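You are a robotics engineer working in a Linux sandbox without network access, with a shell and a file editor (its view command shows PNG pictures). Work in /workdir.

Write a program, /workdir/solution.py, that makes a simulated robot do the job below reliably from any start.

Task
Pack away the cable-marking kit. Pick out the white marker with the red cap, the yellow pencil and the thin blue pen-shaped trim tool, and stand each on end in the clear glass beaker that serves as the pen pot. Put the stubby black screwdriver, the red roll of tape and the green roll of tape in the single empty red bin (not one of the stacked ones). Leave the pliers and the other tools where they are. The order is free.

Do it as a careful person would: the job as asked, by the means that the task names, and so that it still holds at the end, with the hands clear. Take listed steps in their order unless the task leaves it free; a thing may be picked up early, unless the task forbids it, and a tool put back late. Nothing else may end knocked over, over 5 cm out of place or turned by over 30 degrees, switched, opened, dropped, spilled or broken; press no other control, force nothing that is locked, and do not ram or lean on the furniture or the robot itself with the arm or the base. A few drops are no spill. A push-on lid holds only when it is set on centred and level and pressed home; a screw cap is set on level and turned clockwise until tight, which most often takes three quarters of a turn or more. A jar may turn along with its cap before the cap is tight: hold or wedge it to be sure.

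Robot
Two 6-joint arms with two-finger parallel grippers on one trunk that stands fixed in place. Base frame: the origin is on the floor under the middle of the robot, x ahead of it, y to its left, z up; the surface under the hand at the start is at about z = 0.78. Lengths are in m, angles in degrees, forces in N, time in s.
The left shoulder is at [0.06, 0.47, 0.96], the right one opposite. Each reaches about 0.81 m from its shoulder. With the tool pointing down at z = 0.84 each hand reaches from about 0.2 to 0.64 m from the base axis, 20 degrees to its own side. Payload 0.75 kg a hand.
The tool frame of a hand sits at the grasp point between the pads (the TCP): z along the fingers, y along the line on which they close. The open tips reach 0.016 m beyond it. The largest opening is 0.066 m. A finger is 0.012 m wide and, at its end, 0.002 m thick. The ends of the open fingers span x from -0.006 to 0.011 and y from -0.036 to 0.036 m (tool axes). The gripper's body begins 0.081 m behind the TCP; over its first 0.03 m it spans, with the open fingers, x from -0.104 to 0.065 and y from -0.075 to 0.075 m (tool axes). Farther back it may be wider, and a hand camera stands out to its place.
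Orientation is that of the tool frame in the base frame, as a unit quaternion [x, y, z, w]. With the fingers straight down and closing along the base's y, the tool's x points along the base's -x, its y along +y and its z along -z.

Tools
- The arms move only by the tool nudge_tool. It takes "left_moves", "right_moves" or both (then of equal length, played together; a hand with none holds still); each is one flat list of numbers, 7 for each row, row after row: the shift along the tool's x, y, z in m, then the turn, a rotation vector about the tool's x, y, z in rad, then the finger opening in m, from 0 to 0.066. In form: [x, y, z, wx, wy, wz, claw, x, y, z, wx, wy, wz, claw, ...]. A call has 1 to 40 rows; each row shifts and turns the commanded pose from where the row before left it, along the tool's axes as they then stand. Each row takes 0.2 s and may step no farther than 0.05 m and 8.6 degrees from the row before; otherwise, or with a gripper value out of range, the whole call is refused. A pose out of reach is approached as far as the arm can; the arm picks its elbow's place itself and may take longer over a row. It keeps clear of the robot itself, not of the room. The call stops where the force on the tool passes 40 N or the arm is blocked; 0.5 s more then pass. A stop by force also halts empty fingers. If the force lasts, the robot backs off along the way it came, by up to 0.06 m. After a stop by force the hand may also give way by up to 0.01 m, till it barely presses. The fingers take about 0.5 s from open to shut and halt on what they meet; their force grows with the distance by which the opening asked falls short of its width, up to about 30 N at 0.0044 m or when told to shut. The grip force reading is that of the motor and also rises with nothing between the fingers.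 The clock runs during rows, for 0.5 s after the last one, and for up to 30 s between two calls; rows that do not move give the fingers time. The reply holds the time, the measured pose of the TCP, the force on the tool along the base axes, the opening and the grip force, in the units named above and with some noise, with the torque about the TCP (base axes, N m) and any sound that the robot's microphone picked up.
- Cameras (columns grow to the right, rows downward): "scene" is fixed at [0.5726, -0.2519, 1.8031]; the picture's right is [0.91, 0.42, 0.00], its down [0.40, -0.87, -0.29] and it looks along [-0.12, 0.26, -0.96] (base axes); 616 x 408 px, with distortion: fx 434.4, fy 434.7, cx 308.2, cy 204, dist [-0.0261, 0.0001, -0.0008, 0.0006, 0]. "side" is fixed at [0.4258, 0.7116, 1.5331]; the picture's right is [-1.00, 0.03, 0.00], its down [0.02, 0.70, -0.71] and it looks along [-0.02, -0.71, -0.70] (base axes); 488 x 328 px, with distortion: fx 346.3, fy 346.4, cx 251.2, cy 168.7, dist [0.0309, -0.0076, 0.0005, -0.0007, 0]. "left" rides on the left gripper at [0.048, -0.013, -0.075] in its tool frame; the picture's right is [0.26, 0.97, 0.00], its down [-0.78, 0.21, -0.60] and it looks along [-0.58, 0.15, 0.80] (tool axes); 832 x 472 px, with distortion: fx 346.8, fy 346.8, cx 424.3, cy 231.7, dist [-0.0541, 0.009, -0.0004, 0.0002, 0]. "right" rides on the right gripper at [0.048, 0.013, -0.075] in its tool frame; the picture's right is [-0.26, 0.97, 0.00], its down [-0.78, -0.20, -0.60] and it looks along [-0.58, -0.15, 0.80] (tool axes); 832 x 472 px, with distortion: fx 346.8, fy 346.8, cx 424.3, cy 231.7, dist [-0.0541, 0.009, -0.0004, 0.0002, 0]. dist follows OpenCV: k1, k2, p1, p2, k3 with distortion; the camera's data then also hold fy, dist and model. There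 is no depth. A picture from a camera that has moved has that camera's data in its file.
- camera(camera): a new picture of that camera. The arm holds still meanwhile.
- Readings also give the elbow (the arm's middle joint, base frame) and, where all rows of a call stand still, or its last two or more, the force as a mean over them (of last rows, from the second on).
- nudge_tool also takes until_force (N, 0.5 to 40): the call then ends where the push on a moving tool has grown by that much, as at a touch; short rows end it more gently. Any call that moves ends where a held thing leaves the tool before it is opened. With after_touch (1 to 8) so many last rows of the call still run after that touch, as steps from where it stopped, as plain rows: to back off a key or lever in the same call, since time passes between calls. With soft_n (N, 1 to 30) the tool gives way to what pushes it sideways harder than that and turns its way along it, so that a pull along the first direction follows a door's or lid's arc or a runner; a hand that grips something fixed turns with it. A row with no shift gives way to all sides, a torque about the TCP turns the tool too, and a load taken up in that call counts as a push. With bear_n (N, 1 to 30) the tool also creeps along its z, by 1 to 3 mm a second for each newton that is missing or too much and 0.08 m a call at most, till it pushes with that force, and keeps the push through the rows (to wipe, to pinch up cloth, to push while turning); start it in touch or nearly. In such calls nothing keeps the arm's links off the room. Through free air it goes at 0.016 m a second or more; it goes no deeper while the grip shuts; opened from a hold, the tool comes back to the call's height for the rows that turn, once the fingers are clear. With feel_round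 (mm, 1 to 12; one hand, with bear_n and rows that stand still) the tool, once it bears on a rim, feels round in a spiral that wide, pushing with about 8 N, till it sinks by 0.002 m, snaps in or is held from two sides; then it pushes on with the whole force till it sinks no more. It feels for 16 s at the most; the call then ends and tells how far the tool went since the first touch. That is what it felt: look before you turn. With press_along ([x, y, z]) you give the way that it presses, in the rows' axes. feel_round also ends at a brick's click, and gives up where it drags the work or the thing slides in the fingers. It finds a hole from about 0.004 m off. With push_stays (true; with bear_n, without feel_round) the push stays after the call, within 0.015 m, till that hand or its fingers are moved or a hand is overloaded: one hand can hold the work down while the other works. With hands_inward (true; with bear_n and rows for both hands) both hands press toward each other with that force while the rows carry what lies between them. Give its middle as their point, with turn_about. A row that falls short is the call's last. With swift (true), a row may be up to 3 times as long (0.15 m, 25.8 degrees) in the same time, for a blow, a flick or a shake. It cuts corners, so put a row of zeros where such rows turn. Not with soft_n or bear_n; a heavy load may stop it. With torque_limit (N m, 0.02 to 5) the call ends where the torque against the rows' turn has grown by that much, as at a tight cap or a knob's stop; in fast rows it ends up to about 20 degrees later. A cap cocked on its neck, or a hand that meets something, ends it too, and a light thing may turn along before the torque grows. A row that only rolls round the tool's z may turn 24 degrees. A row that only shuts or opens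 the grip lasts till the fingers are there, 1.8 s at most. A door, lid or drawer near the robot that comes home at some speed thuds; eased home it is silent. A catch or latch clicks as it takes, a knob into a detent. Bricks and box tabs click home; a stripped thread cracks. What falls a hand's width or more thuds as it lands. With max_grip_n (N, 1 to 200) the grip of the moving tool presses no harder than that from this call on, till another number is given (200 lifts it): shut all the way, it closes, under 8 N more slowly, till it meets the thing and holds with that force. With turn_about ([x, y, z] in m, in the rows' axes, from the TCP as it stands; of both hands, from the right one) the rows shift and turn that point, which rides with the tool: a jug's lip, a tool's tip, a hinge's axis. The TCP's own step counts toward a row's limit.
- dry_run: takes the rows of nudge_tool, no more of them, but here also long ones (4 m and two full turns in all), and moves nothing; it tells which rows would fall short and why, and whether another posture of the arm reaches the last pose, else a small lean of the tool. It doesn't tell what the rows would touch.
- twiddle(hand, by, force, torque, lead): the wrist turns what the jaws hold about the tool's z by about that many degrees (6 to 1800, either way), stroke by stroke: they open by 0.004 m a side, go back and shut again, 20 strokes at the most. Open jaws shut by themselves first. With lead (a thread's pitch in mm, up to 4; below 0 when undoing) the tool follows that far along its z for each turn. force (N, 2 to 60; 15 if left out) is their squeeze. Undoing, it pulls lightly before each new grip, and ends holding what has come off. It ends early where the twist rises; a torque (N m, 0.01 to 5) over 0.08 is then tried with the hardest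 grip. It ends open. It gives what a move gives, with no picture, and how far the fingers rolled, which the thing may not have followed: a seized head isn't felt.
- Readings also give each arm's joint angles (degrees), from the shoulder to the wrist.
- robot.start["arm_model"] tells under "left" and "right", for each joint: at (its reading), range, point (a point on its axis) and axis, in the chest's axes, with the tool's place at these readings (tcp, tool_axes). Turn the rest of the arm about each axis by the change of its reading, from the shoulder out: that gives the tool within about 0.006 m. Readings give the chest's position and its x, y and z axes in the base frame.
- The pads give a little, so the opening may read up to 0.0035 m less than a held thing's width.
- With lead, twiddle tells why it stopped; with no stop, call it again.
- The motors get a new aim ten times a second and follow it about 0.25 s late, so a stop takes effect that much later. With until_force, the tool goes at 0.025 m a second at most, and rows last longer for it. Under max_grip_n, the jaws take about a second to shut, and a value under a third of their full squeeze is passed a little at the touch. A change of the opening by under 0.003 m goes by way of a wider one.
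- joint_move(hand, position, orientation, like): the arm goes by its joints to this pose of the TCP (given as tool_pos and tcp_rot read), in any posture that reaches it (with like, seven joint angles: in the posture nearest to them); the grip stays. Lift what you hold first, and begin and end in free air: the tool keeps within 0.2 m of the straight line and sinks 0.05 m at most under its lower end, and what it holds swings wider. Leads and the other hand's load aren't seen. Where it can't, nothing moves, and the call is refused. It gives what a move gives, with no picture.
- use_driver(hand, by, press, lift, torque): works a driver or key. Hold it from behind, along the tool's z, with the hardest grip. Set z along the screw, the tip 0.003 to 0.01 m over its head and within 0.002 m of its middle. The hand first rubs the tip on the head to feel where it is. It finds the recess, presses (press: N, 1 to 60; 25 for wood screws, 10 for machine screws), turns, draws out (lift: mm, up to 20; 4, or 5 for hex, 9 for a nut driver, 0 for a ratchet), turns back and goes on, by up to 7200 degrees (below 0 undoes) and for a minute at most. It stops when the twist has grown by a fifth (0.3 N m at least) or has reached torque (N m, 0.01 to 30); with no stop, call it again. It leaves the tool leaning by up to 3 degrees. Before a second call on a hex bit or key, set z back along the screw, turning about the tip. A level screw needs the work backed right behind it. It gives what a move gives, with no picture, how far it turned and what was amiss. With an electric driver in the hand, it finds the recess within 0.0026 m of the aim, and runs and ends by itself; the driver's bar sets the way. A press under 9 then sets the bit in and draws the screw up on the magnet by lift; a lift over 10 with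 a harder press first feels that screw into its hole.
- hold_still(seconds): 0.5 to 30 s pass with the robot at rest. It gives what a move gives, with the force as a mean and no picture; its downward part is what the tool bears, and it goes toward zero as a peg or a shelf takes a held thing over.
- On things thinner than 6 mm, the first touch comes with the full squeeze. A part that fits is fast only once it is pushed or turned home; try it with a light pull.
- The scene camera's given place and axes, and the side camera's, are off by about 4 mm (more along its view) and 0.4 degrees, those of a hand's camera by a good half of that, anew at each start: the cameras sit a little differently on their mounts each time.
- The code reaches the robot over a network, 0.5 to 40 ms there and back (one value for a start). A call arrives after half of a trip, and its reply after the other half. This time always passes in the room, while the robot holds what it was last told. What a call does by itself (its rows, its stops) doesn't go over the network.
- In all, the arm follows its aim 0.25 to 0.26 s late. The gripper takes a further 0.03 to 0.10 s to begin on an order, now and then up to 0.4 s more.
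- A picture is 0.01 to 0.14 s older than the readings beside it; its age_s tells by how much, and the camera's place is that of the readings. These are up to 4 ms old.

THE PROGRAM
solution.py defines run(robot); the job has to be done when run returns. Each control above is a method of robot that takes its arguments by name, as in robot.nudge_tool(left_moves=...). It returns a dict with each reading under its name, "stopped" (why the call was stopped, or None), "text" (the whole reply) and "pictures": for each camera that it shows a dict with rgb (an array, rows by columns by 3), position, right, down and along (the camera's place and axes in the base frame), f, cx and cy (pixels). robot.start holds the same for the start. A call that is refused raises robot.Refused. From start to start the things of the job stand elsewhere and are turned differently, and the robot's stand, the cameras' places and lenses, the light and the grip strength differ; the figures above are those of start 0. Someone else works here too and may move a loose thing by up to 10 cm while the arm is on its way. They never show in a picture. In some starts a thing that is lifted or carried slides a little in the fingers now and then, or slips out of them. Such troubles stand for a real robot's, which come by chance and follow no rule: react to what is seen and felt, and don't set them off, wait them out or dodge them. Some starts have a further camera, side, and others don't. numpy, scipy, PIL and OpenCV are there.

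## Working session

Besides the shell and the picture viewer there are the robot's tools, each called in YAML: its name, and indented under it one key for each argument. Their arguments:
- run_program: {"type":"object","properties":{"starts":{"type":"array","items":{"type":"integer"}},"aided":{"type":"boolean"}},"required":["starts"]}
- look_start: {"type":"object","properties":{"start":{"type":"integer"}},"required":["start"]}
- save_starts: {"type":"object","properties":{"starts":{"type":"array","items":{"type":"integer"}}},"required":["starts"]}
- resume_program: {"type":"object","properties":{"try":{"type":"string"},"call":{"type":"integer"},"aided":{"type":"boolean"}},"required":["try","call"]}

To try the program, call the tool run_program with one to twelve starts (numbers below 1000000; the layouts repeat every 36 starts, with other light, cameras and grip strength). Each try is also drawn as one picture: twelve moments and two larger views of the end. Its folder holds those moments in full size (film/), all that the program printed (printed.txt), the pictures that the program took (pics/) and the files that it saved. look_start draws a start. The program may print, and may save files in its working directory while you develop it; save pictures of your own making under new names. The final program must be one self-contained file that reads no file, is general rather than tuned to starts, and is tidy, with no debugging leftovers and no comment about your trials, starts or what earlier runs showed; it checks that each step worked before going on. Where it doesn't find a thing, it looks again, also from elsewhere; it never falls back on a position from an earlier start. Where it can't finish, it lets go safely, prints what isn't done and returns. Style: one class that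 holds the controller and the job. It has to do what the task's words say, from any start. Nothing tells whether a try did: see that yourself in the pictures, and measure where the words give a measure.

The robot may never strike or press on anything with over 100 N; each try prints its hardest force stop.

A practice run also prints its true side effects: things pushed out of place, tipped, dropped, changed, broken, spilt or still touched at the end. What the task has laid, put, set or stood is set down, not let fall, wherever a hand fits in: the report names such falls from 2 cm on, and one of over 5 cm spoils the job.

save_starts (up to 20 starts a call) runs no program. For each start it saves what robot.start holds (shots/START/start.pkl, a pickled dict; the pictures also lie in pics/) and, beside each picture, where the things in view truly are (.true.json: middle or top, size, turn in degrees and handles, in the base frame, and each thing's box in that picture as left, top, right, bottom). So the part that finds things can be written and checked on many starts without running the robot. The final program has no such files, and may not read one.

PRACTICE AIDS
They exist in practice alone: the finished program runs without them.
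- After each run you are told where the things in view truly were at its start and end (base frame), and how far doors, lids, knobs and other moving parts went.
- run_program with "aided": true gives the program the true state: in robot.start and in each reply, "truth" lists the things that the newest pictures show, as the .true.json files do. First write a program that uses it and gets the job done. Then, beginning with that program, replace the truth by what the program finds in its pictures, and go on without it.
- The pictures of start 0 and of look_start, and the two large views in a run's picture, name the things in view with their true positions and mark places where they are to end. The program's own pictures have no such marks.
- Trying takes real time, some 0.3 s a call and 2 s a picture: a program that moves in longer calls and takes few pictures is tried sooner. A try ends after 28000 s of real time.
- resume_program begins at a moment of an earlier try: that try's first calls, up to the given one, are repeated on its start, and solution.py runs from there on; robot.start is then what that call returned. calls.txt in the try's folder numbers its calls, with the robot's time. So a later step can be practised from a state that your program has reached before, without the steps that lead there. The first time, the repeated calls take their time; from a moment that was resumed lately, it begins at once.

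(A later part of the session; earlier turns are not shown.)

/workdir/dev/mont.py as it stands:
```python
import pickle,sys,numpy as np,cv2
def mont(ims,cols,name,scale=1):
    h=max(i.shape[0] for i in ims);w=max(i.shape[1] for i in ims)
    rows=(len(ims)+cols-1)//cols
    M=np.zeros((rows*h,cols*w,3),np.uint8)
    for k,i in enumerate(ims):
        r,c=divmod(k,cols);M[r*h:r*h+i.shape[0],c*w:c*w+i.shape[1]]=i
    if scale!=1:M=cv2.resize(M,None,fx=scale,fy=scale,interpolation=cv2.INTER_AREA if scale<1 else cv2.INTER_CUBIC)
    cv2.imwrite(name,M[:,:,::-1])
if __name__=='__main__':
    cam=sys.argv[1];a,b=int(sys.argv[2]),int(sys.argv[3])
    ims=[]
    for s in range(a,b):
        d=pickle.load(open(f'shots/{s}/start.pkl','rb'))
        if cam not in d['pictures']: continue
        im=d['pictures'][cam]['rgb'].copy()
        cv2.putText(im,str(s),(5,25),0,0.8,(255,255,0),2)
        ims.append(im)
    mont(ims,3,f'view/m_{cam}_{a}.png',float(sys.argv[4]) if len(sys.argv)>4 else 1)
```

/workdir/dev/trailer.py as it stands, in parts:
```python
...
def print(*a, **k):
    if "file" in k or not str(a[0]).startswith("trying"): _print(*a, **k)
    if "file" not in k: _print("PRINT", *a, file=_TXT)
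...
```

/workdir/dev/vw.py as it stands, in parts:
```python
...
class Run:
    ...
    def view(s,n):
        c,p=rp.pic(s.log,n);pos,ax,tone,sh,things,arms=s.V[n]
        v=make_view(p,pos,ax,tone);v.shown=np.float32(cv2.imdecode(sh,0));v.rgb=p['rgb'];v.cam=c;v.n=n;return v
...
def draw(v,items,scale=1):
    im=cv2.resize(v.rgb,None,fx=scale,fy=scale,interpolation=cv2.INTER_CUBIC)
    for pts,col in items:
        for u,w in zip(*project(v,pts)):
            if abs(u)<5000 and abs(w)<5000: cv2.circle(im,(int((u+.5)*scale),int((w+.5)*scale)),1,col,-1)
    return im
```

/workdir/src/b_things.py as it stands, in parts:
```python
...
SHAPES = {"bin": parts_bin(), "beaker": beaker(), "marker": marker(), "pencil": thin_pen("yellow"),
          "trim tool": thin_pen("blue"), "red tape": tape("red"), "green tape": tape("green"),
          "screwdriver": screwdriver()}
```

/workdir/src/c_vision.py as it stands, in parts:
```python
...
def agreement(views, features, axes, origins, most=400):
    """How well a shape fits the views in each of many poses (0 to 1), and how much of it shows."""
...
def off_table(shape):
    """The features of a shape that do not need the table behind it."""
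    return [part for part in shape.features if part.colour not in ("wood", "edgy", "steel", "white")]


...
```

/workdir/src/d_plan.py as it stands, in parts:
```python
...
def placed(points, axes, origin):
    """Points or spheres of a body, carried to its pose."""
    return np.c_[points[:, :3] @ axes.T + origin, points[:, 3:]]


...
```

```bash
cd /workdir && cat dev/trailer.py dev/build.sh dev/vw.py dev/ed.py dev/rp.py; cat dev/homes.py dev/t6.py dev/t7.py; ls dev runs | head -150
```

```text
# ================================================================ DEV TRAILER
import pickle as _pickle, time as _time, traceback as _tb
_LOG = []
_TXT = open("log.txt", "w")
def _say(*a):
    print(*a, file=_TXT); _TXT.flush()
class _Proxy:
    def __init__(self, robot):
        self._r = robot; self.start = robot.start; self.Refused = robot.Refused; self.t = 0.0; self.n = 0; self.truth = {}
        self._note(robot.start)
    def _note(self, rep):
        self.truth = rep.get("truth") or self.truth
    def __getattr__(self, name):
        f = getattr(self._r, name)
        def call(**kw):
            self.n += 1
            try:
                rep = f(**kw)
            except self.Refused as e:
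                _say("   REFUSED", name, e); _LOG.append((name, kw, str(e))); raise
            self.t = rep.get("time_s", self.t); self._note(rep)
            r = dict(rep)
            if r.get("pictures"):
                r["pictures"] = {c: {**p, "rgb": cv2.imencode(".png", p["rgb"])[1]} for c, p in r["pictures"].items()}
            _LOG.append((name, kw, r))
            if rep.get("stopped"): _say("   STOP", self.n, rep["stopped"])
            txt = rep.get("text", "")
            for line in txt.split("\n"):
                if "sound" in line or "heard" in line or "thud" in line: _say("   SOUND", self.n, line)
            return rep
        return call
_TN = {"marker": "marker pen", "beaker": "lab beaker", "pencil": "pencil", "trim tool": "trim tool", "screwdriver": "stubby screwdriver",
       "bin": "stacking parts bin", "red tape": "insulating tape", "green tape": "insulating tape"}
def _err(K, thing):
    c = [t for t in (K.robot.truth or []) if t["name"] == _TN[thing.name]]
    if not c: return ""
    o = thing.origin + (0.026 * thing.axes[:, 0] if thing.name == "screwdriver" else 0)
    t = min(c, key=lambda t: np.linalg.norm(np.array(t["centre"]) - o))
    return "err %s tilt %s" % (np.round((o - np.array(t["centre"])) * 1e3).astype(int), t.get("tilt"))
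def _wrap(owner, name, after):
    g = owner is None
    f = globals()[name] if g else getattr(owner, name, None)
    if f is None: return
    def w(*a, **k):
        t0 = _time.process_time(); r = f(*a, **k); after(r, _time.process_time() - t0, *a, **k); return r
    if g: globals()[name] = w
    else: setattr(owner, name, w)
_last = {}
_mm = lambda v: np.round(np.asarray(v) * 1e3, 1)
_wrap(None, "find_lying", lambda r, dt, *a, **k: _last.update(fit=r))
_wrap(None, "find_held", lambda r, dt, views, shape, tcp, axes, hold, *a, **k: _say("   held", shape.colour, "%.2f sh %.2f" % (r.score, r.shown), _mm(r.params[:3]), "swing %.1f" % np.degrees(r.params[3])))
0 and _wrap(None, "find_leaning", lambda r, dt, views, shape, *a, **k: _say("   leaning", shape.colour, "%.2f sh %.2f" % (r.score, r.shown), np.round(r.params, 3)))
_wrap(None, "match_grain", lambda r, dt, view, ref, pivot, search: _say("   grain", _last["K"].robot.n, search, "NONE" if r is None else "%.2f shift %s" % (r.likeness, _mm(r.position + r.axes.T @ view.axes @ (pivot - view.position) - pivot)), "%.1fs" % dt))
def _fit(tag):
    return lambda r, dt, K, thing, views, *a, **k: _say("   " + tag, thing.name, len(views), *a, "%.2f sh %.2f" % (r.score, r.shown), _mm(r.origin), "yaw %.0f" % np.degrees(bearing(r.axes[:, 0])), _err(K, Record(name=thing.name, origin=r.origin, axes=r.axes)), "%.1fs" % dt)
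_wrap(KitPacker, "fit_on_table", _fit("table"))
_wrap(KitPacker, "fit_at_home", _fit("home"))
_VIEWS = {}
_wrap(KitPacker, "look", lambda v, dt, K, camera: _VIEWS.update({K.robot.n: (v.position, v.axes, v.wood_tone, cv2.imencode(".png", np.uint8(v.shown))[1], {n: (t.place, t.axes.copy(), t.origin.copy()) for n, t in K.things.items()},
      {s: (K.tool(s), a.load and a.load.name, a.hold and (a.hold.axes.copy(), a.hold.origin.copy(), a.hold.width), a.opening) for s, a in K.arms.items()})}))
def _rel(r, dt, K, side, thing, hold, goal, obstacles, earlier=None):
    if K.arms[side].load: _say("  release", goal, "%.1f" % r.cost, np.round(r.params, 3), "%.1fs" % dt)
_wrap(KitPacker, "plan_release", _rel)
def _held(K, side):
    arm = K.arms[side]
    if not arm.load: return ""
    tcp, axes = K.tool(side)
    return "HOLD " + _err(K, Record(name=arm.load.name, origin=tcp + axes @ arm.hold.origin, axes=axes @ arm.hold.axes))
def _plan(r, dt, K, thing, goal, *a, **k):
    if r.cost == np.inf: return _say("  plan", thing.name, goal, "none")
    _say("  plan", thing.name, goal, r.side, "%.1f+%.1f" % (r.cost - r.release.cost, r.release.cost), "w%.0f p%.0f c%.0f" % (r.grasp.hold.width * 1e3, np.degrees(r.grasp.option.pitch), np.degrees(r.grasp.option.cant)), np.round(r.release.params, 3), "%.1fs" % dt)
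_wrap(KitPacker, "plan_move", _plan)
def _glide(r, dt, K, side, tcp, axes, *a, **k):
    p, R = K.tool(side)
    _say("   glide", K.robot.n, side[0], "to", _mm(tcp), "off", _mm(p - tcp), "%.1f deg" % np.degrees(np.linalg.norm(turn_of(R @ axes.T))), "Fz", K.reading[side + "_force"][2], "w", K.reading[side + "_gripper_width"], _held(K, side))
_wrap(KitPacker, "glide", _glide)
_wrap(KitPacker, "travel", _glide)
_wrap(KitPacker, "grip", lambda r, dt, K, side, opening, *a, **k: _say("   grip", K.robot.n, side[0], opening, "->", r, K.reading[side + "_gripper_force"], "F", K.reading[side + "_force"]))
def _enter(name, text):
    f = getattr(KitPacker, name, None)
    if f is None: return
    def w(K, *a, **k):
        _say("%s t=%.0f n=%d" % (name.upper(), K.robot.t, K.robot.n), text(K, *a, **k)); return f(K, *a, **k)
    setattr(KitPacker, name, w)
_enter("pick", lambda K, plan: "%s %s > %s" % (plan.thing.name, plan.side, plan.release.goal))
_enter("put", lambda K, side, earlier, *a: "%s %s" % (side, earlier.goal))
_enter("take_stock", lambda K, *a: "")
_enter("back_off", lambda K, *a: "")
_enter("search", lambda K, thing, *a: thing.name)
_enter("lay_aside", lambda K, side, *a: side)
_enter("confirm", lambda K, side, thing: thing.name)
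_print = print
def print(*a, **k):
    if "file" in k or not str(a[0]).startswith("trying"): _print(*a, **k)
    if "file" not in k: _print("PRINT", *a, file=_TXT)
def run(robot):
    proxy = _Proxy(robot); K = _last["K"] = KitPacker(proxy)
    try:
        K.work()
    except Exception:
        _say(_tb.format_exc()); _print(_tb.format_exc()[-600:])
    finally:
        for side in SIDES: _say(side, np.round(np.degrees(K.arms[side].errors[:6]), 1), _mm(K.arms[side].errors[6:12]), np.round(np.degrees(K.arms[side].errors[12:]), 1))
        _say("END t=%.0f cpu=%.0f" % (proxy.t, _time.process_time()))
        _pickle.dump((robot.start, _LOG), open("log.pkl", "wb")); _pickle.dump(_VIEWS, open("views.pkl", "wb"))
#!/bin/bash
cd /workdir
python3 - "$1" <<'PY'
import glob,sys
s="\n".join(open(f).read().rstrip("\n")+"\n" for f in sorted(glob.glob('src/*.py')))
if sys.argv[1]=='dev': s+=open('dev/trailer.py').read()
open('solution.py','w').write(s)
compile(s,'solution.py','exec');print(len(s.split('\n')),'lines')
PY
from load import *
import rp
np.set_printoptions(precision=1,suppress=True,linewidth=200)
class Run:
    def __init__(s,r):
        s.start,s.log=rp.load(r);s.V=pickle.load(open(rp.folder(r)+'/views.pkl','rb'));s.name=r
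    def cam(s,n): return rp.pic(s.log,n)[0]
    def view(s,n):
        c,p=rp.pic(s.log,n);pos,ax,tone,sh,things,arms=s.V[n]
        v=make_view(p,pos,ax,tone);v.shown=np.float32(cv2.imdecode(sh,0));v.rgb=p['rgb'];v.cam=c;v.n=n;return v
    def packer(s,n):
        class R: start=s.start
        K=KitPacker(R)
        for k,(pl,ax,o) in s.V[n][4].items():
            t=K.things[k];t.place,t.axes,t.origin=pl,ax.copy(),o.copy()
        return K
    def truth(s,n):
        out={}
        for i in range(n):
            r=s.log[i][2]
            if isinstance(r,dict) and r.get('truth'):
                for t in r['truth']:
                    k=t['name']
                    if k=='insulating tape':k+=str(t.get('id',''))
                    out[k]=t
        return out
def draw(v,items,scale=1):
    im=cv2.resize(v.rgb,None,fx=scale,fy=scale,interpolation=cv2.INTER_CUBIC)
    for pts,col in items:
        for u,w in zip(*project(v,pts)):
            if abs(u)<5000 and abs(w)<5000: cv2.circle(im,(int((u+.5)*scale),int((w+.5)*scale)),1,col,-1)
    return im
def sub(f,a,b):
    f='/workdir/src/'+f;s=open(f).read();assert s.count(a)==1,(a,s.count(a));open(f,'w').write(s.replace(a,b))
def cut(f,a,b,new):
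    f='/workdir/src/'+f;s=open(f).read();i=s.index(a);j=s.index(b,i) if b else len(s);open(f,'w').write(s[:i]+new+s[j:])
# helpers to read a run's log.pkl
import pickle,glob,cv2,numpy as np,sys
sys.path.insert(0,'/workdir/dev')
from mont import mont
def folder(r): return sorted(glob.glob('/workdir/runs/%s*'%r))[0] if '_' not in r else '/workdir/runs/'+r
def load(r):
    start,log=pickle.load(open(folder(r)+'/log.pkl','rb'))
    return start,log
def pic(log,n):
    "picture of call number n (1-based)"
    while log[n-1][0]!='camera':n+=1
    c,p=next(iter(log[n-1][2]['pictures'].items()));return c,{**p,'rgb':cv2.imdecode(p['rgb'],1)}
if __name__=='__main__':
    import os;os.system('rm -f /workdir/view/a.png')
    ims=[]
    for a in sys.argv[2:]:
        r,ns=a.split(':');s,log=load(r)
        for n in ns.split(','):
            c,p=pic(log,int(n));im=p['rgb'].copy();cv2.putText(im,r[4:]+':'+n,(5,25),0,.8,(255,255,0),2);ims.append(im)
    mont(ims,min(len(ims),2 if len(ims)<5 else 3),'/workdir/view/a.png',float(sys.argv[1]))
from vw import *
import re
def build(pat,out):
    D=[]
    for f in sorted(glob.glob('/workdir/runs/%s/log.txt'%pat)):
        r=f.split('/')[-2];R=Run(r);ns=sorted(R.V)
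        for m in re.finditer(r'CONFIRM t=\d+ n=(\d+) (.*)',open(f).read()):
            g=[n for n in ns if n>int(m.group(1))][:2]
            T=[t for k in range(g[-1]) if isinstance(R.log[k][2],dict) for t in R.log[k][2].get('truth',[])]
            D.append((r,m.group(2),g,[(R.cam(n),rp.pic(R.log,n)[1],R.V[n]) for n in g],T[-60:]))
    pickle.dump(D,open(out,'wb'));return D
class RR: start=pickle.load(open('/workdir/shots/0/start.pkl','rb'))
def unpack(item):
    r,name,g,pics,T=item;K=KitPacker(RR);vs=[]
    for cam,p,V in pics:
        v=make_view(p,*V[:3]);v.shown=np.float32(cv2.imdecode(V[3],0));v.rgb=p['rgb'];v.cam=cam;vs.append(v)
    for k,(pl,ax,o) in pics[0][2][4].items():
        t=K.things[k];t.place,t.axes,t.origin=pl,ax.copy(),o.copy()
    return K,vs
if __name__=='__main__':print(len(build(sys.argv[1],sys.argv[2])))
from homes import *
D=pickle.load(open(sys.argv[1],'rb'));out='';last=None
for it in D:
    if HOMES[it[1]]!=sys.argv[2]:continue
    K,vs=unpack(it);ves=K.things[sys.argv[2]]
    f=K.fit_on_table(ves,vs,.012,False);K.note(ves,f,'table',.5)
    if it[0]!=last:out+='\n'+it[0][9:];last=it[0]
    out+=' | V%.2f'%f.score
    for n in [it[1]]+[n for n in HOMES if n!=it[1] and HOMES[n]==ves.name]:
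        t=K.things[n];f=K.fit_at_home(t,vs);out+=(' %s%.2f' if t.place==ves.name else ' (%s%.2f)')%(n[0],f.score)
        if t.place==ves.name:K.note(t,f,ves.name,.5)
print(out)
from vw import *
for s in range(10,22):
    R=Run('010_start%d'%s);ns=[n for n in sorted(R.V) if R.cam(n)=='scene'];o=str(s)
    for n in (ns[0],ns[-1]):
        v=R.view(n);K=R.packer(n);o+=' ||'
        if n==ns[0]:hide(v,edging(table_top(v)[1]))
        for name,t in K.things.items():
            f=K.fit_on_table(t,[v],ANYWHERE);o+=' %s%.2f'%(name[:2],f.score)
            if n==ns[0]:K.note(t,f,'table',.5)
    print(o,flush=True)
dev:
build.sh
cam.py
ed.py
exp_collect.py
exp_old.py
fake.py
fitbox.py
holds.py
homes.py
ik.py
kin.py
load.py
mont.py
moves.py
p1.py
p1b.py
plan1.py
reg.py
rp.py
sc1.py
sights.py
t1.py
t2.py
t3.py
t4.py
t5.py
t6.py
t7.py
t8.py
trailer.py
v1.py
v2.py
v3.py
v4.py
vw.py

runs:
003_start0
004_start1
004_start21
004_start8
005_start8
006_start8
007_start36
007_start37
007_start38
007_start39
007_start40
007_start41
007_start42
007_start43
007_start44
007_start45
007_start46
007_start47
008_start0
008_start1
009_start2
009_start3
009_start4
009_start5
009_start6
009_start7
009_start8
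009_start9
010_start10
010_start11
010_start12
010_start13
010_start14
010_start15
010_start16
010_start17
010_start18
010_start19
010_start20
010_start21
011_start22
011_start23
011_start24
011_start25
011_start26
011_start27
011_start28
011_start29
011_start30
011_start31
011_start32
011_start33
```

```bash
cd /workdir && cat dev/moves.py; python3 dev/moves.py 011_start30; grep -n "screwdriver" runs/011_start25/log.txt | head -30; python3 dev/rp.py 1.5 011_start25:3
```

```text
from rp import *
N={'marker pen':'marker','lab beaker':'beaker','pencil':'pencil','trim tool':'trim','stubby screwdriver':'stubby','stacking parts bin':'bin','insulating tape':'tape'}
for r in sys.argv[1:]:
    s,log=load(r);last={};print('==',r)
    for n,(name,kw,rep) in enumerate([('s',0,s)]+log):
        if isinstance(rep,str):continue
        T=[t for t in rep.get('truth') or [] if t['name'] in N and t['centre'][1]>-.6]
        for t in T:
            k=N[t['name']];c=np.array(t['centre'])
            if k=='tape':
                if 'tapeG' not in last or 'tapeR' not in last: k='tapeG' if c[1]>0 else 'tapeR'
                else:
                    o=[u for u in T if u['name']==t['name']]
                    if len(o)==2:k='tapeR' if o[0] is t else 'tapeG'
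                    else:k=min(('tapeG','tapeR'),key=lambda k:np.linalg.norm(last[k][0]-c))
            if k in last and (np.linalg.norm(last[k][0]-c)>.003 or abs(last[k][1]-t.get('tilt',0))>3):
                print(n,name[:5],k,np.round(c*1e3).astype(int),'d',np.round((c-last[k][0])*1e3).astype(int),'yaw',t['yaw'],'tilt',t.get('tilt'),end=' | ')
                last[k]=(c,t.get('tilt',0))
            last.setdefault(k,(c,t.get('tilt',0)))
    print()
== 011_start30
20 nudge tapeG [623 254 793] d [-1 -3  4] yaw 78.0 tilt 7 | 21 nudge tapeG [625 254 870] d [ 2  0 77] yaw 78.0 tilt 8 | 22 nudge tapeG [376 -67 907] d [-249 -321   37] yaw -160.0 tilt 25 | 25 nudge tapeG [372 -63 893] d [ -4   4 -14] yaw -159.0 tilt 24 | 26 nudge tapeG [375 -62 827] d [  3   1 -66] yaw -159.0 tilt 24 | 27 nudge tapeG [373 -62 807] d [ -2   0 -20] yaw -159.0 tilt 24 | 28 nudge tapeG [374 -65 792] d [  1  -3 -15] yaw -158.0 tilt 0 | 40 nudge tapeR [ 506 -168  794] d [0 2 5] yaw 150.0 tilt 9 | 41 nudge tapeR [ 508 -169  870] d [ 2 -1 76] yaw 150.0 tilt 9 | 42 nudge tapeR [ 363 -135  893] d [-145   34   23] yaw 160.0 tilt 2 | 45 nudge tapeR [ 364 -133  886] d [ 1  2 -7] yaw 160.0 tilt 2 | 46 nudge tapeR [ 364 -132  819] d [  0   1 -67] yaw 160.0 tilt 2 | 47 nudge tapeR [ 364 -132  798] d [  0   0 -21] yaw 160.0 tilt 2 | 48 nudge tapeR [ 364 -132  792] d [ 0  0 -6] yaw 160.0 tilt 0 | 61 nudge stubby [ 438 -292  873] d [ 0  0 77] yaw 87.0 tilt 1 | 62 nudge stubby [ 371 -105  925] d [-67 187  52] yaw 88.0 tilt 1 | 65 nudge stubby [ 369 -103  921] d [-2  2 -4] yaw 88.0 tilt 2 | 66 nudge stubby [ 369 -104  852] d [  0  -1 -69] yaw 88.0 tilt 3 | 67 nudge stubby [ 370 -105  831] d [  1  -1 -21] yaw 88.0 tilt 2 | 68 nudge stubby [ 369 -107  818] d [ -1  -2 -13] yaw 88.0 tilt 4 | 81 nudge trim [454  47 859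] d [ 0  0 76] yaw 71.0 tilt 0 | 82 nudge trim [532 210 998] d [ 78 163 139] yaw -38.0 tilt 70 | 83 nudge trim [533 210 960] d [  1   0 -38] yaw -38.0 tilt 70 | 87 nudge trim [499 182 963] d [-34 -28   3] yaw -43.0 tilt 48 | 91 nudge trim [520 194 956] d [21 12 -7] yaw -45.0 tilt 52 | 92 nudge trim [516 188 911] d [ -4  -6 -45] yaw -48.0 tilt 49 | 95 nudge trim [510 180 889] d [ -6  -8 -22] yaw -62.0 tilt 42 | 96 nudge beaker [517 191 829] d [-2 -2  2] yaw 68.0 tilt 4 | 96 nudge trim [506 175 880] d [-4 -5 -9] yaw -49.0 tilt 31 | 97 nudge beaker [519 193 827] d [ 2  2 -2] yaw 68.0 tilt 0 | 97 nudge trim [510 180 878] d [ 4  5 -2] yaw -40.0 tilt 0 | 110 nudge pencil [273 286 861] d [ 2  0 78] yaw 44.0 tilt 1 | 111 nudge pencil [532 210 965] d [259 -76 104] yaw -36.0 tilt 72 | 115 nudge pencil [531 208 955] d [ -1  -2 -10] yaw -37.0 tilt 73 | 116 nudge pencil [522 195 909] d [ -9 -13 -46] yaw -62.0 tilt 67 | 116 nudge trim [532 194 842] d [ 22  14 -36] yaw 33.0 tilt 102 | 117 camer trim [527 201 839] d [-5  7 -3] yaw 30.0 tilt 111 | 118 camer trim [523 202 838] d [-4  1 -1] yaw 30.0 tilt 114 | 119 nudge pencil [519 191 877] d [ -3  -4 -32] yaw -62.0 tilt 67 | 119 nudge trim [521 199 838] d [-2 -3  0] yaw 27.0 tilt 116 | 120 nudge beaker [516 188 827] d [-3 -5  0] yaw 63.0 tilt 0 | 120 nudge pencil [516 189 851] d [ -3  -2 -26] yaw -62.0 tilt 67 | 120 nudge trim [516 195 837] d [-5 -4 -1] yaw 22.0 tilt 118 | 121 nudge pencil [526 186 837] d [ 10  -3 -14] yaw -75.0 tilt 64 | 121 nudge trim [520 196 837] d [4 1 0] yaw 63.0 tilt 105 | 133 nudge marker [418 246 789] d [0 0 0] yaw -82.0 tilt 4 | 134 nudge marker [419 245 868] d [ 1 -1 79] yaw -83.0 tilt 4 | 135 nudge marker [524 184 968] d [105 -61 100] yaw 148.0 tilt 82 | 138 camer marker [524 184 965] d [ 0  0 -3] yaw 147.0 tilt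 82 | 139 nudge marker [523 184 959] d [-1  0 -6] yaw 147.0 tilt 83 | 140 nudge marker [516 184 910] d [ -7   0 -49] yaw 148.0 tilt 82 | 143 nudge marker [511 183 878] d [ -5  -1 -32] yaw 148.0 tilt 82 | 144 nudge marker [508 183 854] d [ -3   0 -24] yaw 147.0 tilt 82 | 145 nudge marker [520 179 848] d [12 -4 -6] yaw 156.0 tilt 65 | 145 nudge pencil [527 185 838] d [ 1 -1  1] yaw -80.0 tilt 68 | 
15:   table screwdriver 1 0.55 0.56 sh 0.69 [622.  -22.  796.5] yaw 96 err [348 329   0] tilt 0 0.4s
16:   table screwdriver 5 0.55 0.54 sh 0.38 [ 666.5 -433.   796.5] yaw 100 err [391 -82   0] tilt 0 2.0s
25:SEARCH t=37 n=14 screwdriver
26:   table screwdriver 1 0.55 0.56 sh 0.69 [622.  -22.  796.5] yaw 96 err [348 329   0] tilt 0 0.4s
29:   table screwdriver 2 0.55 0.56 sh 0.69 [622.  -22.  796.5] yaw 96 err [348 329   0] tilt 0 0.8s
30:   home screwdriver 2 0.32 sh 1.00 [ 446.  -125.1  802.5] yaw 0 err [201 200   6] tilt 0 0.7s
33:   table screwdriver 3 0.55 0.60 sh 1.00 [595.3 271.  796.5] yaw -2 err [350 595   0] tilt 0 1.1s
34:   home screwdriver 2 0.32 sh 1.00 [ 446.  -125.1  802.5] yaw 0 err [201 200   6] tilt 0 0.8s
45:   table screwdriver 13 0.55 0.54 sh 0.45 [ 261.  -321.5  796.5] yaw -119 err [-22 -19   0] tilt 0 6.8s
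46:   home screwdriver 2 0.32 sh 1.00 [ 446.  -125.1  802.5] yaw 0 err [201 200   6] tilt 0 0.6s
77:SEARCH t=160 n=52 screwdriver
78:   table screwdriver 1 0.55 0.57 sh 0.69 [622.2 -21.5 796.5] yaw 94 err [349 329   0] tilt 0 0.4s
81:   table screwdriver 2 0.55 0.57 sh 0.69 [622.2 -21.5 796.5] yaw 94 err [349 329   0] tilt 0 0.8s
82:   home screwdriver 2 0.32 sh 1.00 [ 446.  -124.6  802.5] yaw -0 err [201 200   6] tilt 0 0.8s
85:   table screwdriver 3 0.55 0.59 sh 1.00 [588.2 271.5 796.5] yaw -4 err [343 595   0] tilt 0 1.2s
86:   home screwdriver 2 0.32 sh 1.00 [ 446.  -124.6  802.5] yaw -0 err [201 200   6] tilt 0 0.6s
97:   table screwdriver 13 0.55 0.55 sh 0.48 [ 262.5 -322.5  796.5] yaw -122 err [-22 -20   0] tilt 0 6.9s
98:   home screwdriver 2 0.32 sh 1.00 [ 446.  -124.6  802.5] yaw -0 err [201 200   6] tilt 0 0.8s
134:SEARCH t=280 n=95 screwdriver
135:   table screwdriver 1 0.55 0.56 sh 0.69 [622.2 -21.8 796.5] yaw 94 err [349 329   0] tilt 0 0.3s
138:   table screwdriver 2 0.55 0.56 sh 0.69 [622.2 -21.8 796.5] yaw 94 err [349 329   0] tilt 0 0.8s
139:   home screwdriver 2 0.43 sh 1.00 [ 444.3 -127.8  815.4] yaw 9 err [199 201  19] tilt 0 0.8s
142:   table screwdriver 3 0.55 0.59 sh 1.00 [593.3 272.7 796.5] yaw -4 err [348 596   0] tilt 0 1.3s
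143:   home screwdriver 2 0.43 sh 1.00 [ 444.3 -127.8  815.4] yaw 9 err [199 201  19] tilt 0 0.8s
154:   table screwdriver 13 0.55 0.55 sh 0.47 [ 262.5 -322.5  796.5] yaw -122 err [-22 -20   0] tilt 0 6.8s
155:   home screwdriver 2 0.43 sh 1.00 [ 444.3 -127.8  815.4] yaw 9 err [199 201  19] tilt 0 1.0s
322:PRINT not done: the screwdriver is not in the bin
```

View /workdir/view/a.png

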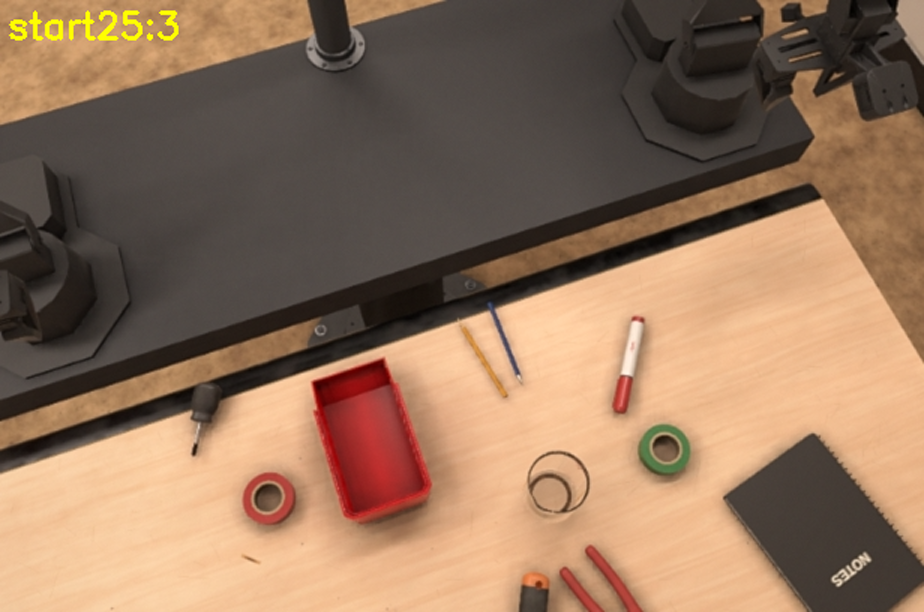

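```bash
cd /workdir && awk '/PICK.*trim tool/{f=1} f{print} /PICK.*pencil/{if(f)exit}' runs/011_start30/log.txt | cut -c1-190; python3 dev/rp.py 0.8 011_start30:84,85,88,89,93,94
```

```text
PICK t=179 n=74 trim tool left > beaker
   glide 75 l to [398.8  67.6 872.2] off [ 0.8 -0.7  0.2] 0.2 deg Fz 1.6 w 0.066 
   grain 76 False 0.81 shift [-0.3  1.6  0.4] 0.2s
   table trim tool 1 0.012 False 0.97 sh 0.78 [446.8  50.1 783. ] yaw 160 err [-7  3  0] tilt 0 0.4s
   glide 77 l to [397.2  67.7 817.2] off [ 0.3 -0.2 -0.8] 0.4 deg Fz 7.0 w 0.027 
   grain 78 False NONE 0.2s
   table trim tool 1 0.012 True 0.97 sh 0.63 [448.   51.1 783. ] yaw 160 err [-6  4  0] tilt 0 0.2s
   glide 79 l to [398.5  68.7 795.2] off [ 0.3 -1.1  0.9] 0.4 deg Fz 7.7 w 0.0266 
   grip 80 l 0.0 -> 0.0056 33.4 F [-0.7, -1.3, 8.6]
   glide 81 l to [398.5  68.7 872.2] off [-0.3 -1.8  0.2] 0.3 deg Fz -8.7 w 0.0056 HOLD err [-7  3  0] tilt 0
PUT t=198 n=81 left beaker
  release beaker 0.4 [ 0.923  0.348 -0.017 -0.006  0.003] 1.0s
   glide 83 l to [ 531.   219.9 1011.7] off [-0.5 -1.7  2.6] 0.6 deg Fz 3.7 w 0.0056 HOLD err [-5  4  1] tilt 70
   glide 84 r to [ 479.9  -20.5 1004. ] off [-0.6 -0.2 -0.3] 0.4 deg Fz -4.3 w 0.0655 
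   grain 85 False 0.85 shift [ 0.5 -0.4  0.9] 0.2s
   held blue 0.61 sh 0.62 [-5.3 -8.2  0. ] swing -32.2
   table beaker 2 0.012 0.69 sh 1.00 [514.2 195.  780. ] yaw 0 err [ -5   2 -47] tilt 0 0.1s
   table beaker 2 0.13 False 0.69 sh 1.00 [514.2 195.  780. ] yaw 0 err [ -5   2 -47] tilt 0 0.1s
  release beaker 0.6 [ 0.824  0.178 -0.004 -0.013  0.003] 1.0s
   glide 87 l to [ 512.1  206.8 1014.3] off [-0.8 -1.6 -3.9] 0.7 deg Fz -1.6 w 0.0056 HOLD err [20 20 -6] tilt 48
   glide 88 r to [ 388.5   46.  1004.7] off [ 0.9 -0.8  1.2] 0.4 deg Fz 3.6 w 0.0655 
   grain 89 False 0.84 shift [-0.5  1.1  0.8] 0.4s
   held blue 0.73 sh 0.74 [10.   6.9 -4.2] swing 9.9
   table beaker 2 0.012 0.69 sh 1.00 [513.5 195.8 780. ] yaw 0 err [ -6   3 -47] tilt 0 0.1s
   table beaker 2 0.13 False 0.69 sh 1.00 [513.5 195.8 780. ] yaw 0 err [ -6   3 -47] tilt 0 0.1s
  release beaker 0.4 [ 0.787  0.278 -0.008 -0.003  0.003] 1.0s
   glide 91 l to [ 531.6  216.  1007.2] off [-1.6 -1.9 -2.2] 0.4 deg Fz 4.3 w 0.0056 HOLD err [ 3 11 -7] tilt 52
   glide 92 l to [529.9 212.1 957.7] off [-2.2 -3.1  0.4] 0.5 deg Fz 6.3 w 0.0059 HOLD err [ 5 12 -8] tilt 49
   grain 93 False 0.85 shift [-0.3  0.2  0.1] 0.6s
   held blue 0.87 sh 0.72 [3.2 1.5 0.3] swing 2.6
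   table beaker 2 0.012 0.66 sh 1.00 [513.  196.3 780. ] yaw 0 err [ -6   3 -47] tilt 0 0.1s
   table beaker 2 0.13 False 0.66 sh 1.00 [513.  196.3 780. ] yaw 0 err [ -6   3 -47] tilt 0 0.1s
   glide 95 l to [528.8 209.6 925.5] off [-0.9 -2.3  1.7] 0.4 deg Fz 7.0 w 0.005 HOLD err [  7  16 -19] tilt 42
   glide 96 l to [527.9 207.6 900.2] off [-0.4 -2.2  1.3] 0.3 deg Fz 6.4 w 0.0052 HOLD err [ 11  20 -35] tilt 31
   grip 97 l 0.016 -> 0.0158 0.0 F [-6.2, 8.0, -1.1]
   glide 98 l to [ 527.9  207.6 1015.2] off [-1.  -2.1  1.3] 0.6 deg Fz -7.5 w 0.0158 
CONFIRM t=237 n=98 trim tool
   grain 100 False 0.86 shift [-0.4 -0.2 -0.2] 0.5s
   table beaker 2 0.012 0.76 sh 0.93 [514.  196.8 780. ] yaw 0 err [ -5   4 -47] tilt 0 0.1s
   table trim tool 2 0.13 0.60 sh 1.00 [513.8 209.3 783. ] yaw 50 err [  4  29 -95] tilt 0 0.7s
   home trim tool 2 0.70 sh 1.00 [526.6 213.2 841.9] yaw 28 err [ 17  33 -36] tilt 0 0.2s
TAKE_STOCK t=243 n=101 
   table bin 1 0.012 0.84 sh 1.00 [ 365.4 -105.   780. ] yaw 179 err [ -4   3 -40] tilt 0 0.1s
   table beaker 1 0.012 0.79 sh 0.90 [515.3 197.8 780. ] yaw 0 err [ -4   5 -47] tilt 0 0.0s
   table marker 1 0.012 0.89 sh 1.00 [413.4 251.8 789. ] yaw -83 err [-5  6  0] tilt 0 0.2s
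   table pencil 1 0.012 0.88 sh 0.74 [264.9 290.2 783. ] yaw 134 err [-6  4  0] tilt 0 0.1s
  plan pencil beaker left 0.1+0.6 w7 p-8 c0 [ 0.946  0.304 -0.014 -0.007  0.006] 3.8s
PICK t=251 n=103 pencil left > beaker
```

View /workdir/view/a.png

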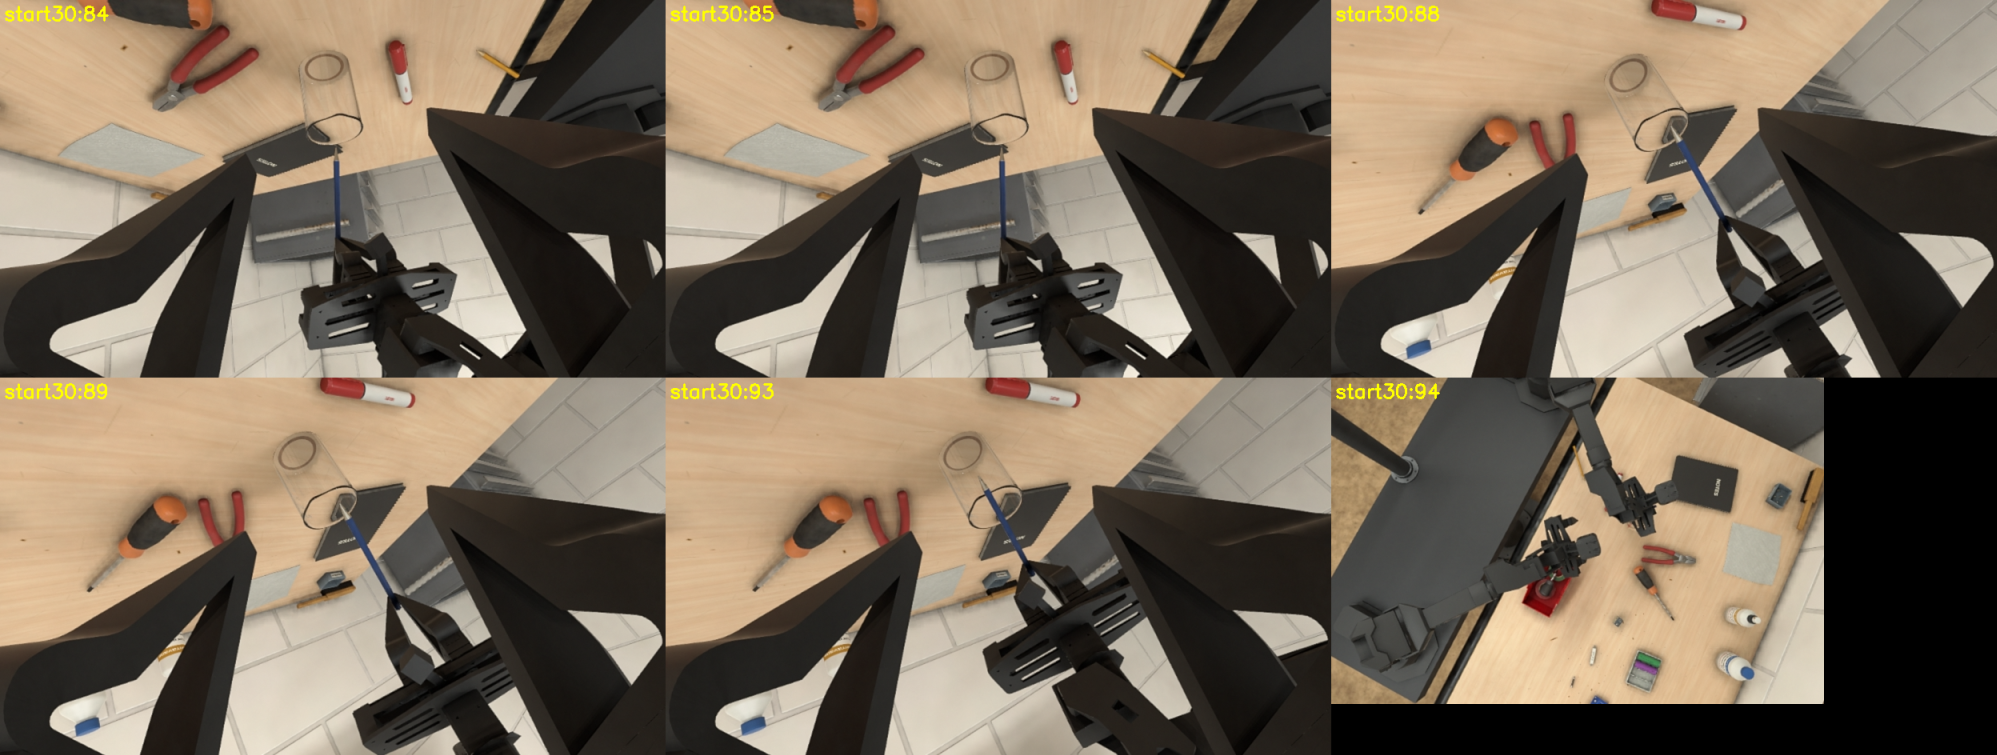

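```bash
cd /workdir && grep -B3 "PICK.*trim tool" runs/011_start30/log.txt | cut -c1-150; cat dev/holds.py dev/t5.py; grep -h "held " runs/011_*/log.txt | awk '{print $2,$3,$5,$NF}' | tr '\n' '|' | fold -w 200
```

```text
   table pencil 1 0.012 0.88 sh 0.74 [264.9 290.2 783. ] yaw 134 err [-6  4  0] tilt 0 0.1s
   table trim tool 1 0.012 0.90 sh 1.00 [440.   53.4 783. ] yaw -19 err [-14   6   0] tilt 0 0.1s
  plan trim tool beaker left 1.1+0.5 w7 p16 c0 [ 0.923  0.348 -0.015 -0.     0.003] 3.3s
PICK t=179 n=74 trim tool left > beaker
# dataset of the hover looks: (run, thing, side, goal, [(picture, V)...], truth centre, frame offset)
from vw import *
import re,os
def build(pat,out):
    D=[]
    for f in sorted(glob.glob('/workdir/runs/%s/log.txt'%pat)):
        r=f.split('/')[-2];R=Run(r);ns=sorted(R.V);groups=[];last=None
        for n in ns:
            held=[(s,a) for s,a in R.V[n][5].items() if a[1]]
            if not held:last=None;continue
            s,a=held[0]
            if abs(a[0][0][1])>.42 and a[0][0][2]>1.0:continue
            if last is None or np.linalg.norm(last-a[0][0])>.003:groups.append((s,a[1],[]))
            last=a[0][0];groups[-1][2].append(n)
        for s,name,g in groups:
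            T=[t for k in range(g[-1]) if isinstance(R.log[k][2],dict) for t in R.log[k][2].get('truth',[])]
            tn={'marker':'marker pen','screwdriver':'stubby screwdriver'}.get(name,name if 'tape' not in name else 'insulating tape')
            tcp=R.V[g[0]][5][s][0][0]
            c=min([t for t in T[::-1][:40] if t['name']==tn],key=lambda t:np.linalg.norm(np.array(t['centre'])-tcp)>.09)
            home=HOMES[name];off=R.V[g[-1]][4][home][2]-truth_of(T)[home][0]
            D.append((r,name,s,g,[(R.cam(n),rp.pic(R.log,n)[1],R.V[n]) for n in g],c,off))
    pickle.dump(D,open(out,'wb'));return D
class RR: start=pickle.load(open('/workdir/shots/0/start.pkl','rb'))
def unpack(item):
    r,name,s,g,pics,c,off=item;K=KitPacker(RR);vs=[]
    for cam,p,V in pics:
        v=make_view(p,*V[:3]);v.shown=np.float32(cv2.imdecode(V[3],0));v.rgb=p['rgb'];v.cam=cam;vs.append(v)
    V=pics[0][2]
    for k,(pl,ax,o) in V[4].items():
        t=K.things[k];t.place,t.axes,t.origin=pl,ax.copy(),o.copy()
    (tcp,axes),_,h,_=V[5][s]
    return K,vs,tcp,axes,Record(axes=h[0],origin=h[1],width=h[2])
if __name__=='__main__':print(len(build(sys.argv[1],sys.argv[2])))
from holds import *
D=pickle.load(open(sys.argv[1],'rb'));kinds=sys.argv[2]
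for it in D:
    sh=SHAPES[it[1]]
    if sh.kind not in kinds:continue
    K,vs,tcp,axes,hold=unpack(it);c,off=np.array(it[5]['centre']),it[6]
    def err(h):
        A,O=axes@h.axes,tcp+axes@h.origin
        if sh.kind=='screwdriver':O=O+.026*A[:,0]
        return np.round((O-c-off)*1e3).astype(int)
    o='%s %s %s %s'%(it[0][9:],it[1][:3],''.join(v.cam[0] for v in vs),err(hold))
    for views in (vs[:1],vs):
        t0=time.time();f=find_held(views,sh,tcp,axes,hold);o+=' | %.2f %.2f %s %.0f° %s'%(f.score,f.shown,np.round(f.params[:3]*1e3).astype(int),np.degrees(f.params[3]),err(f))
    print(o)
print(time.time()-t0)
92 stopped row one|trying again: in one|blue 0.92 0.70 1.1|blue 0.97 0.76 -0.3|yellow 0.91 0.86 -1.4|yellow 0.90 0.87 -0.2|red 0.98 0.98 0.0|red 0.98 0.98 -0.1|blue 0.94 0.75 -1.3|blue 0.97 0.69 -0.6|
yellow 0.86 0.92 2.1|yellow 0.93 0.90 -1.0|red 0.79 0.98 0.4|red 0.83 0.99 -2.8|blue 0.89 0.67 -0.0|blue 0.98 0.61 0.4|yellow 0.90 0.84 1.3|yellow 0.92 0.80 -0.2|red 0.97 0.99 -0.5|red 0.94 0.92 0.1|b
lue 0.98 0.69 0.0|blue 0.99 0.67 0.0|yellow 0.83 0.82 -2.8|yellow 0.89 0.80 0.4|red 0.85 0.68 -3.1|red 0.82 0.71 -0.2|blue 0.84 0.76 0.8|blue 0.98 0.74 0.3|yellow 0.89 0.84 0.9|yellow 0.92 0.84 0.5|re
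d 0.96 0.97 0.4|red 0.94 0.92 0.0|blue 0.86 0.75 -1.3|blue 0.98 0.69 0.3|yellow 0.89 0.91 0.1|yellow 0.97 0.90 0.2|red 0.83 0.97 -0.5|red 0.88 0.96 0.4|blue 0.85 0.78 0.1|blue 0.99 0.71 -0.1|yellow 0.
98 0.90 -0.6|yellow 0.97 0.88 -0.3|red 0.94 0.92 1.3|red 0.97 0.91 0.3|blue 0.84 0.78 -0.6|blue 0.98 0.75 0.6|yellow 0.95 0.87 0.8|yellow 0.94 0.87 0.2|red 0.96 1.00 4.3|red 0.97 1.00 0.3|blue 0.61 0.
62 -32.2|blue 0.73 0.74 9.9|blue 0.87 0.72 2.6|yellow 0.92 0.62 -1.9|yellow 0.90 0.50 -6.6|red 0.86 0.97 0.3|red 0.86 1.00 0.6|blue 0.90 0.77 -0.8|blue 0.97 0.71 -0.3|yellow 0.92 0.81 -0.1|yellow 0.94
 0.84 -0.6|red 0.98 0.74 1.2|red 0.97 0.78 -0.5|red 0.98 0.72 0.1|red 0.97 0.80 -0.8|blue 0.94 0.65 -1.5|blue 0.98 0.69 0.6|yellow 0.95 0.87 0.9|yellow 0.93 0.90 -1.3|red 0.89 1.00 0.9|red 0.90 1.00 -
0.8|blue 0.91 0.81 -0.3|blue 0.98 0.76 -0.3|120 stopped row one|trying again: in one|yellow 0.84 0.84 0.2|yellow 0.90 0.89 0.9|red 0.86 0.97 -1.0|red 0.90 0.99 0.2|
```

```bash
cd /workdir/dev && cat > t9.py <<'E'
from vw import *
from mont import mont
R=Run('011_start30');ims=[]
for n in (85,89):
    v=R.view(n);(tcp,axes),_,h,op=R.V[85][5]['left']
    if n==89:(tcp,axes)=R.V[89][5]['left'][0]
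    hold=Record(axes=h[0],origin=h[1],width=h[2]);sh=SHAPES['trim tool']
    print(tcp*1e3,axes[:,2]*100,v.position*1e3,hold.origin*1e3)
    print(agreement([v],off_table(sh),(axes@hold.axes)[None],(tcp+axes@hold.origin)[None]))
    ims.append(draw(v,[(placed(sh.spheres,axes@hold.axes,tcp+axes@hold.origin)[::3,:3],(255,0,0))]))
    ims.append(np.uint8(np.dstack([v.maps['blue']*255,v.maps['blue']*255,(1-v.shown)*150+v.maps['blue']*100])))
mont(ims,2,'/workdir/view/a.png',1.0)
E
OMP_NUM_THREADS=1 python3 t9.py
```

```text
[ 531.1  219.  1012.8] [ 49.   64.1 -59. ] [ 463.7 -104.  1032.5] [45.9  0.  26.9]
(array([0.4]), array([0.7], dtype=float32))
[ 511.3  205.1 1009.5] [ 34.9  38.3 -85.5] [ 330.3  -11.9 1039.3] [45.9  0.  26.9]
(array([0.7]), array([0.7], dtype=float32))
```

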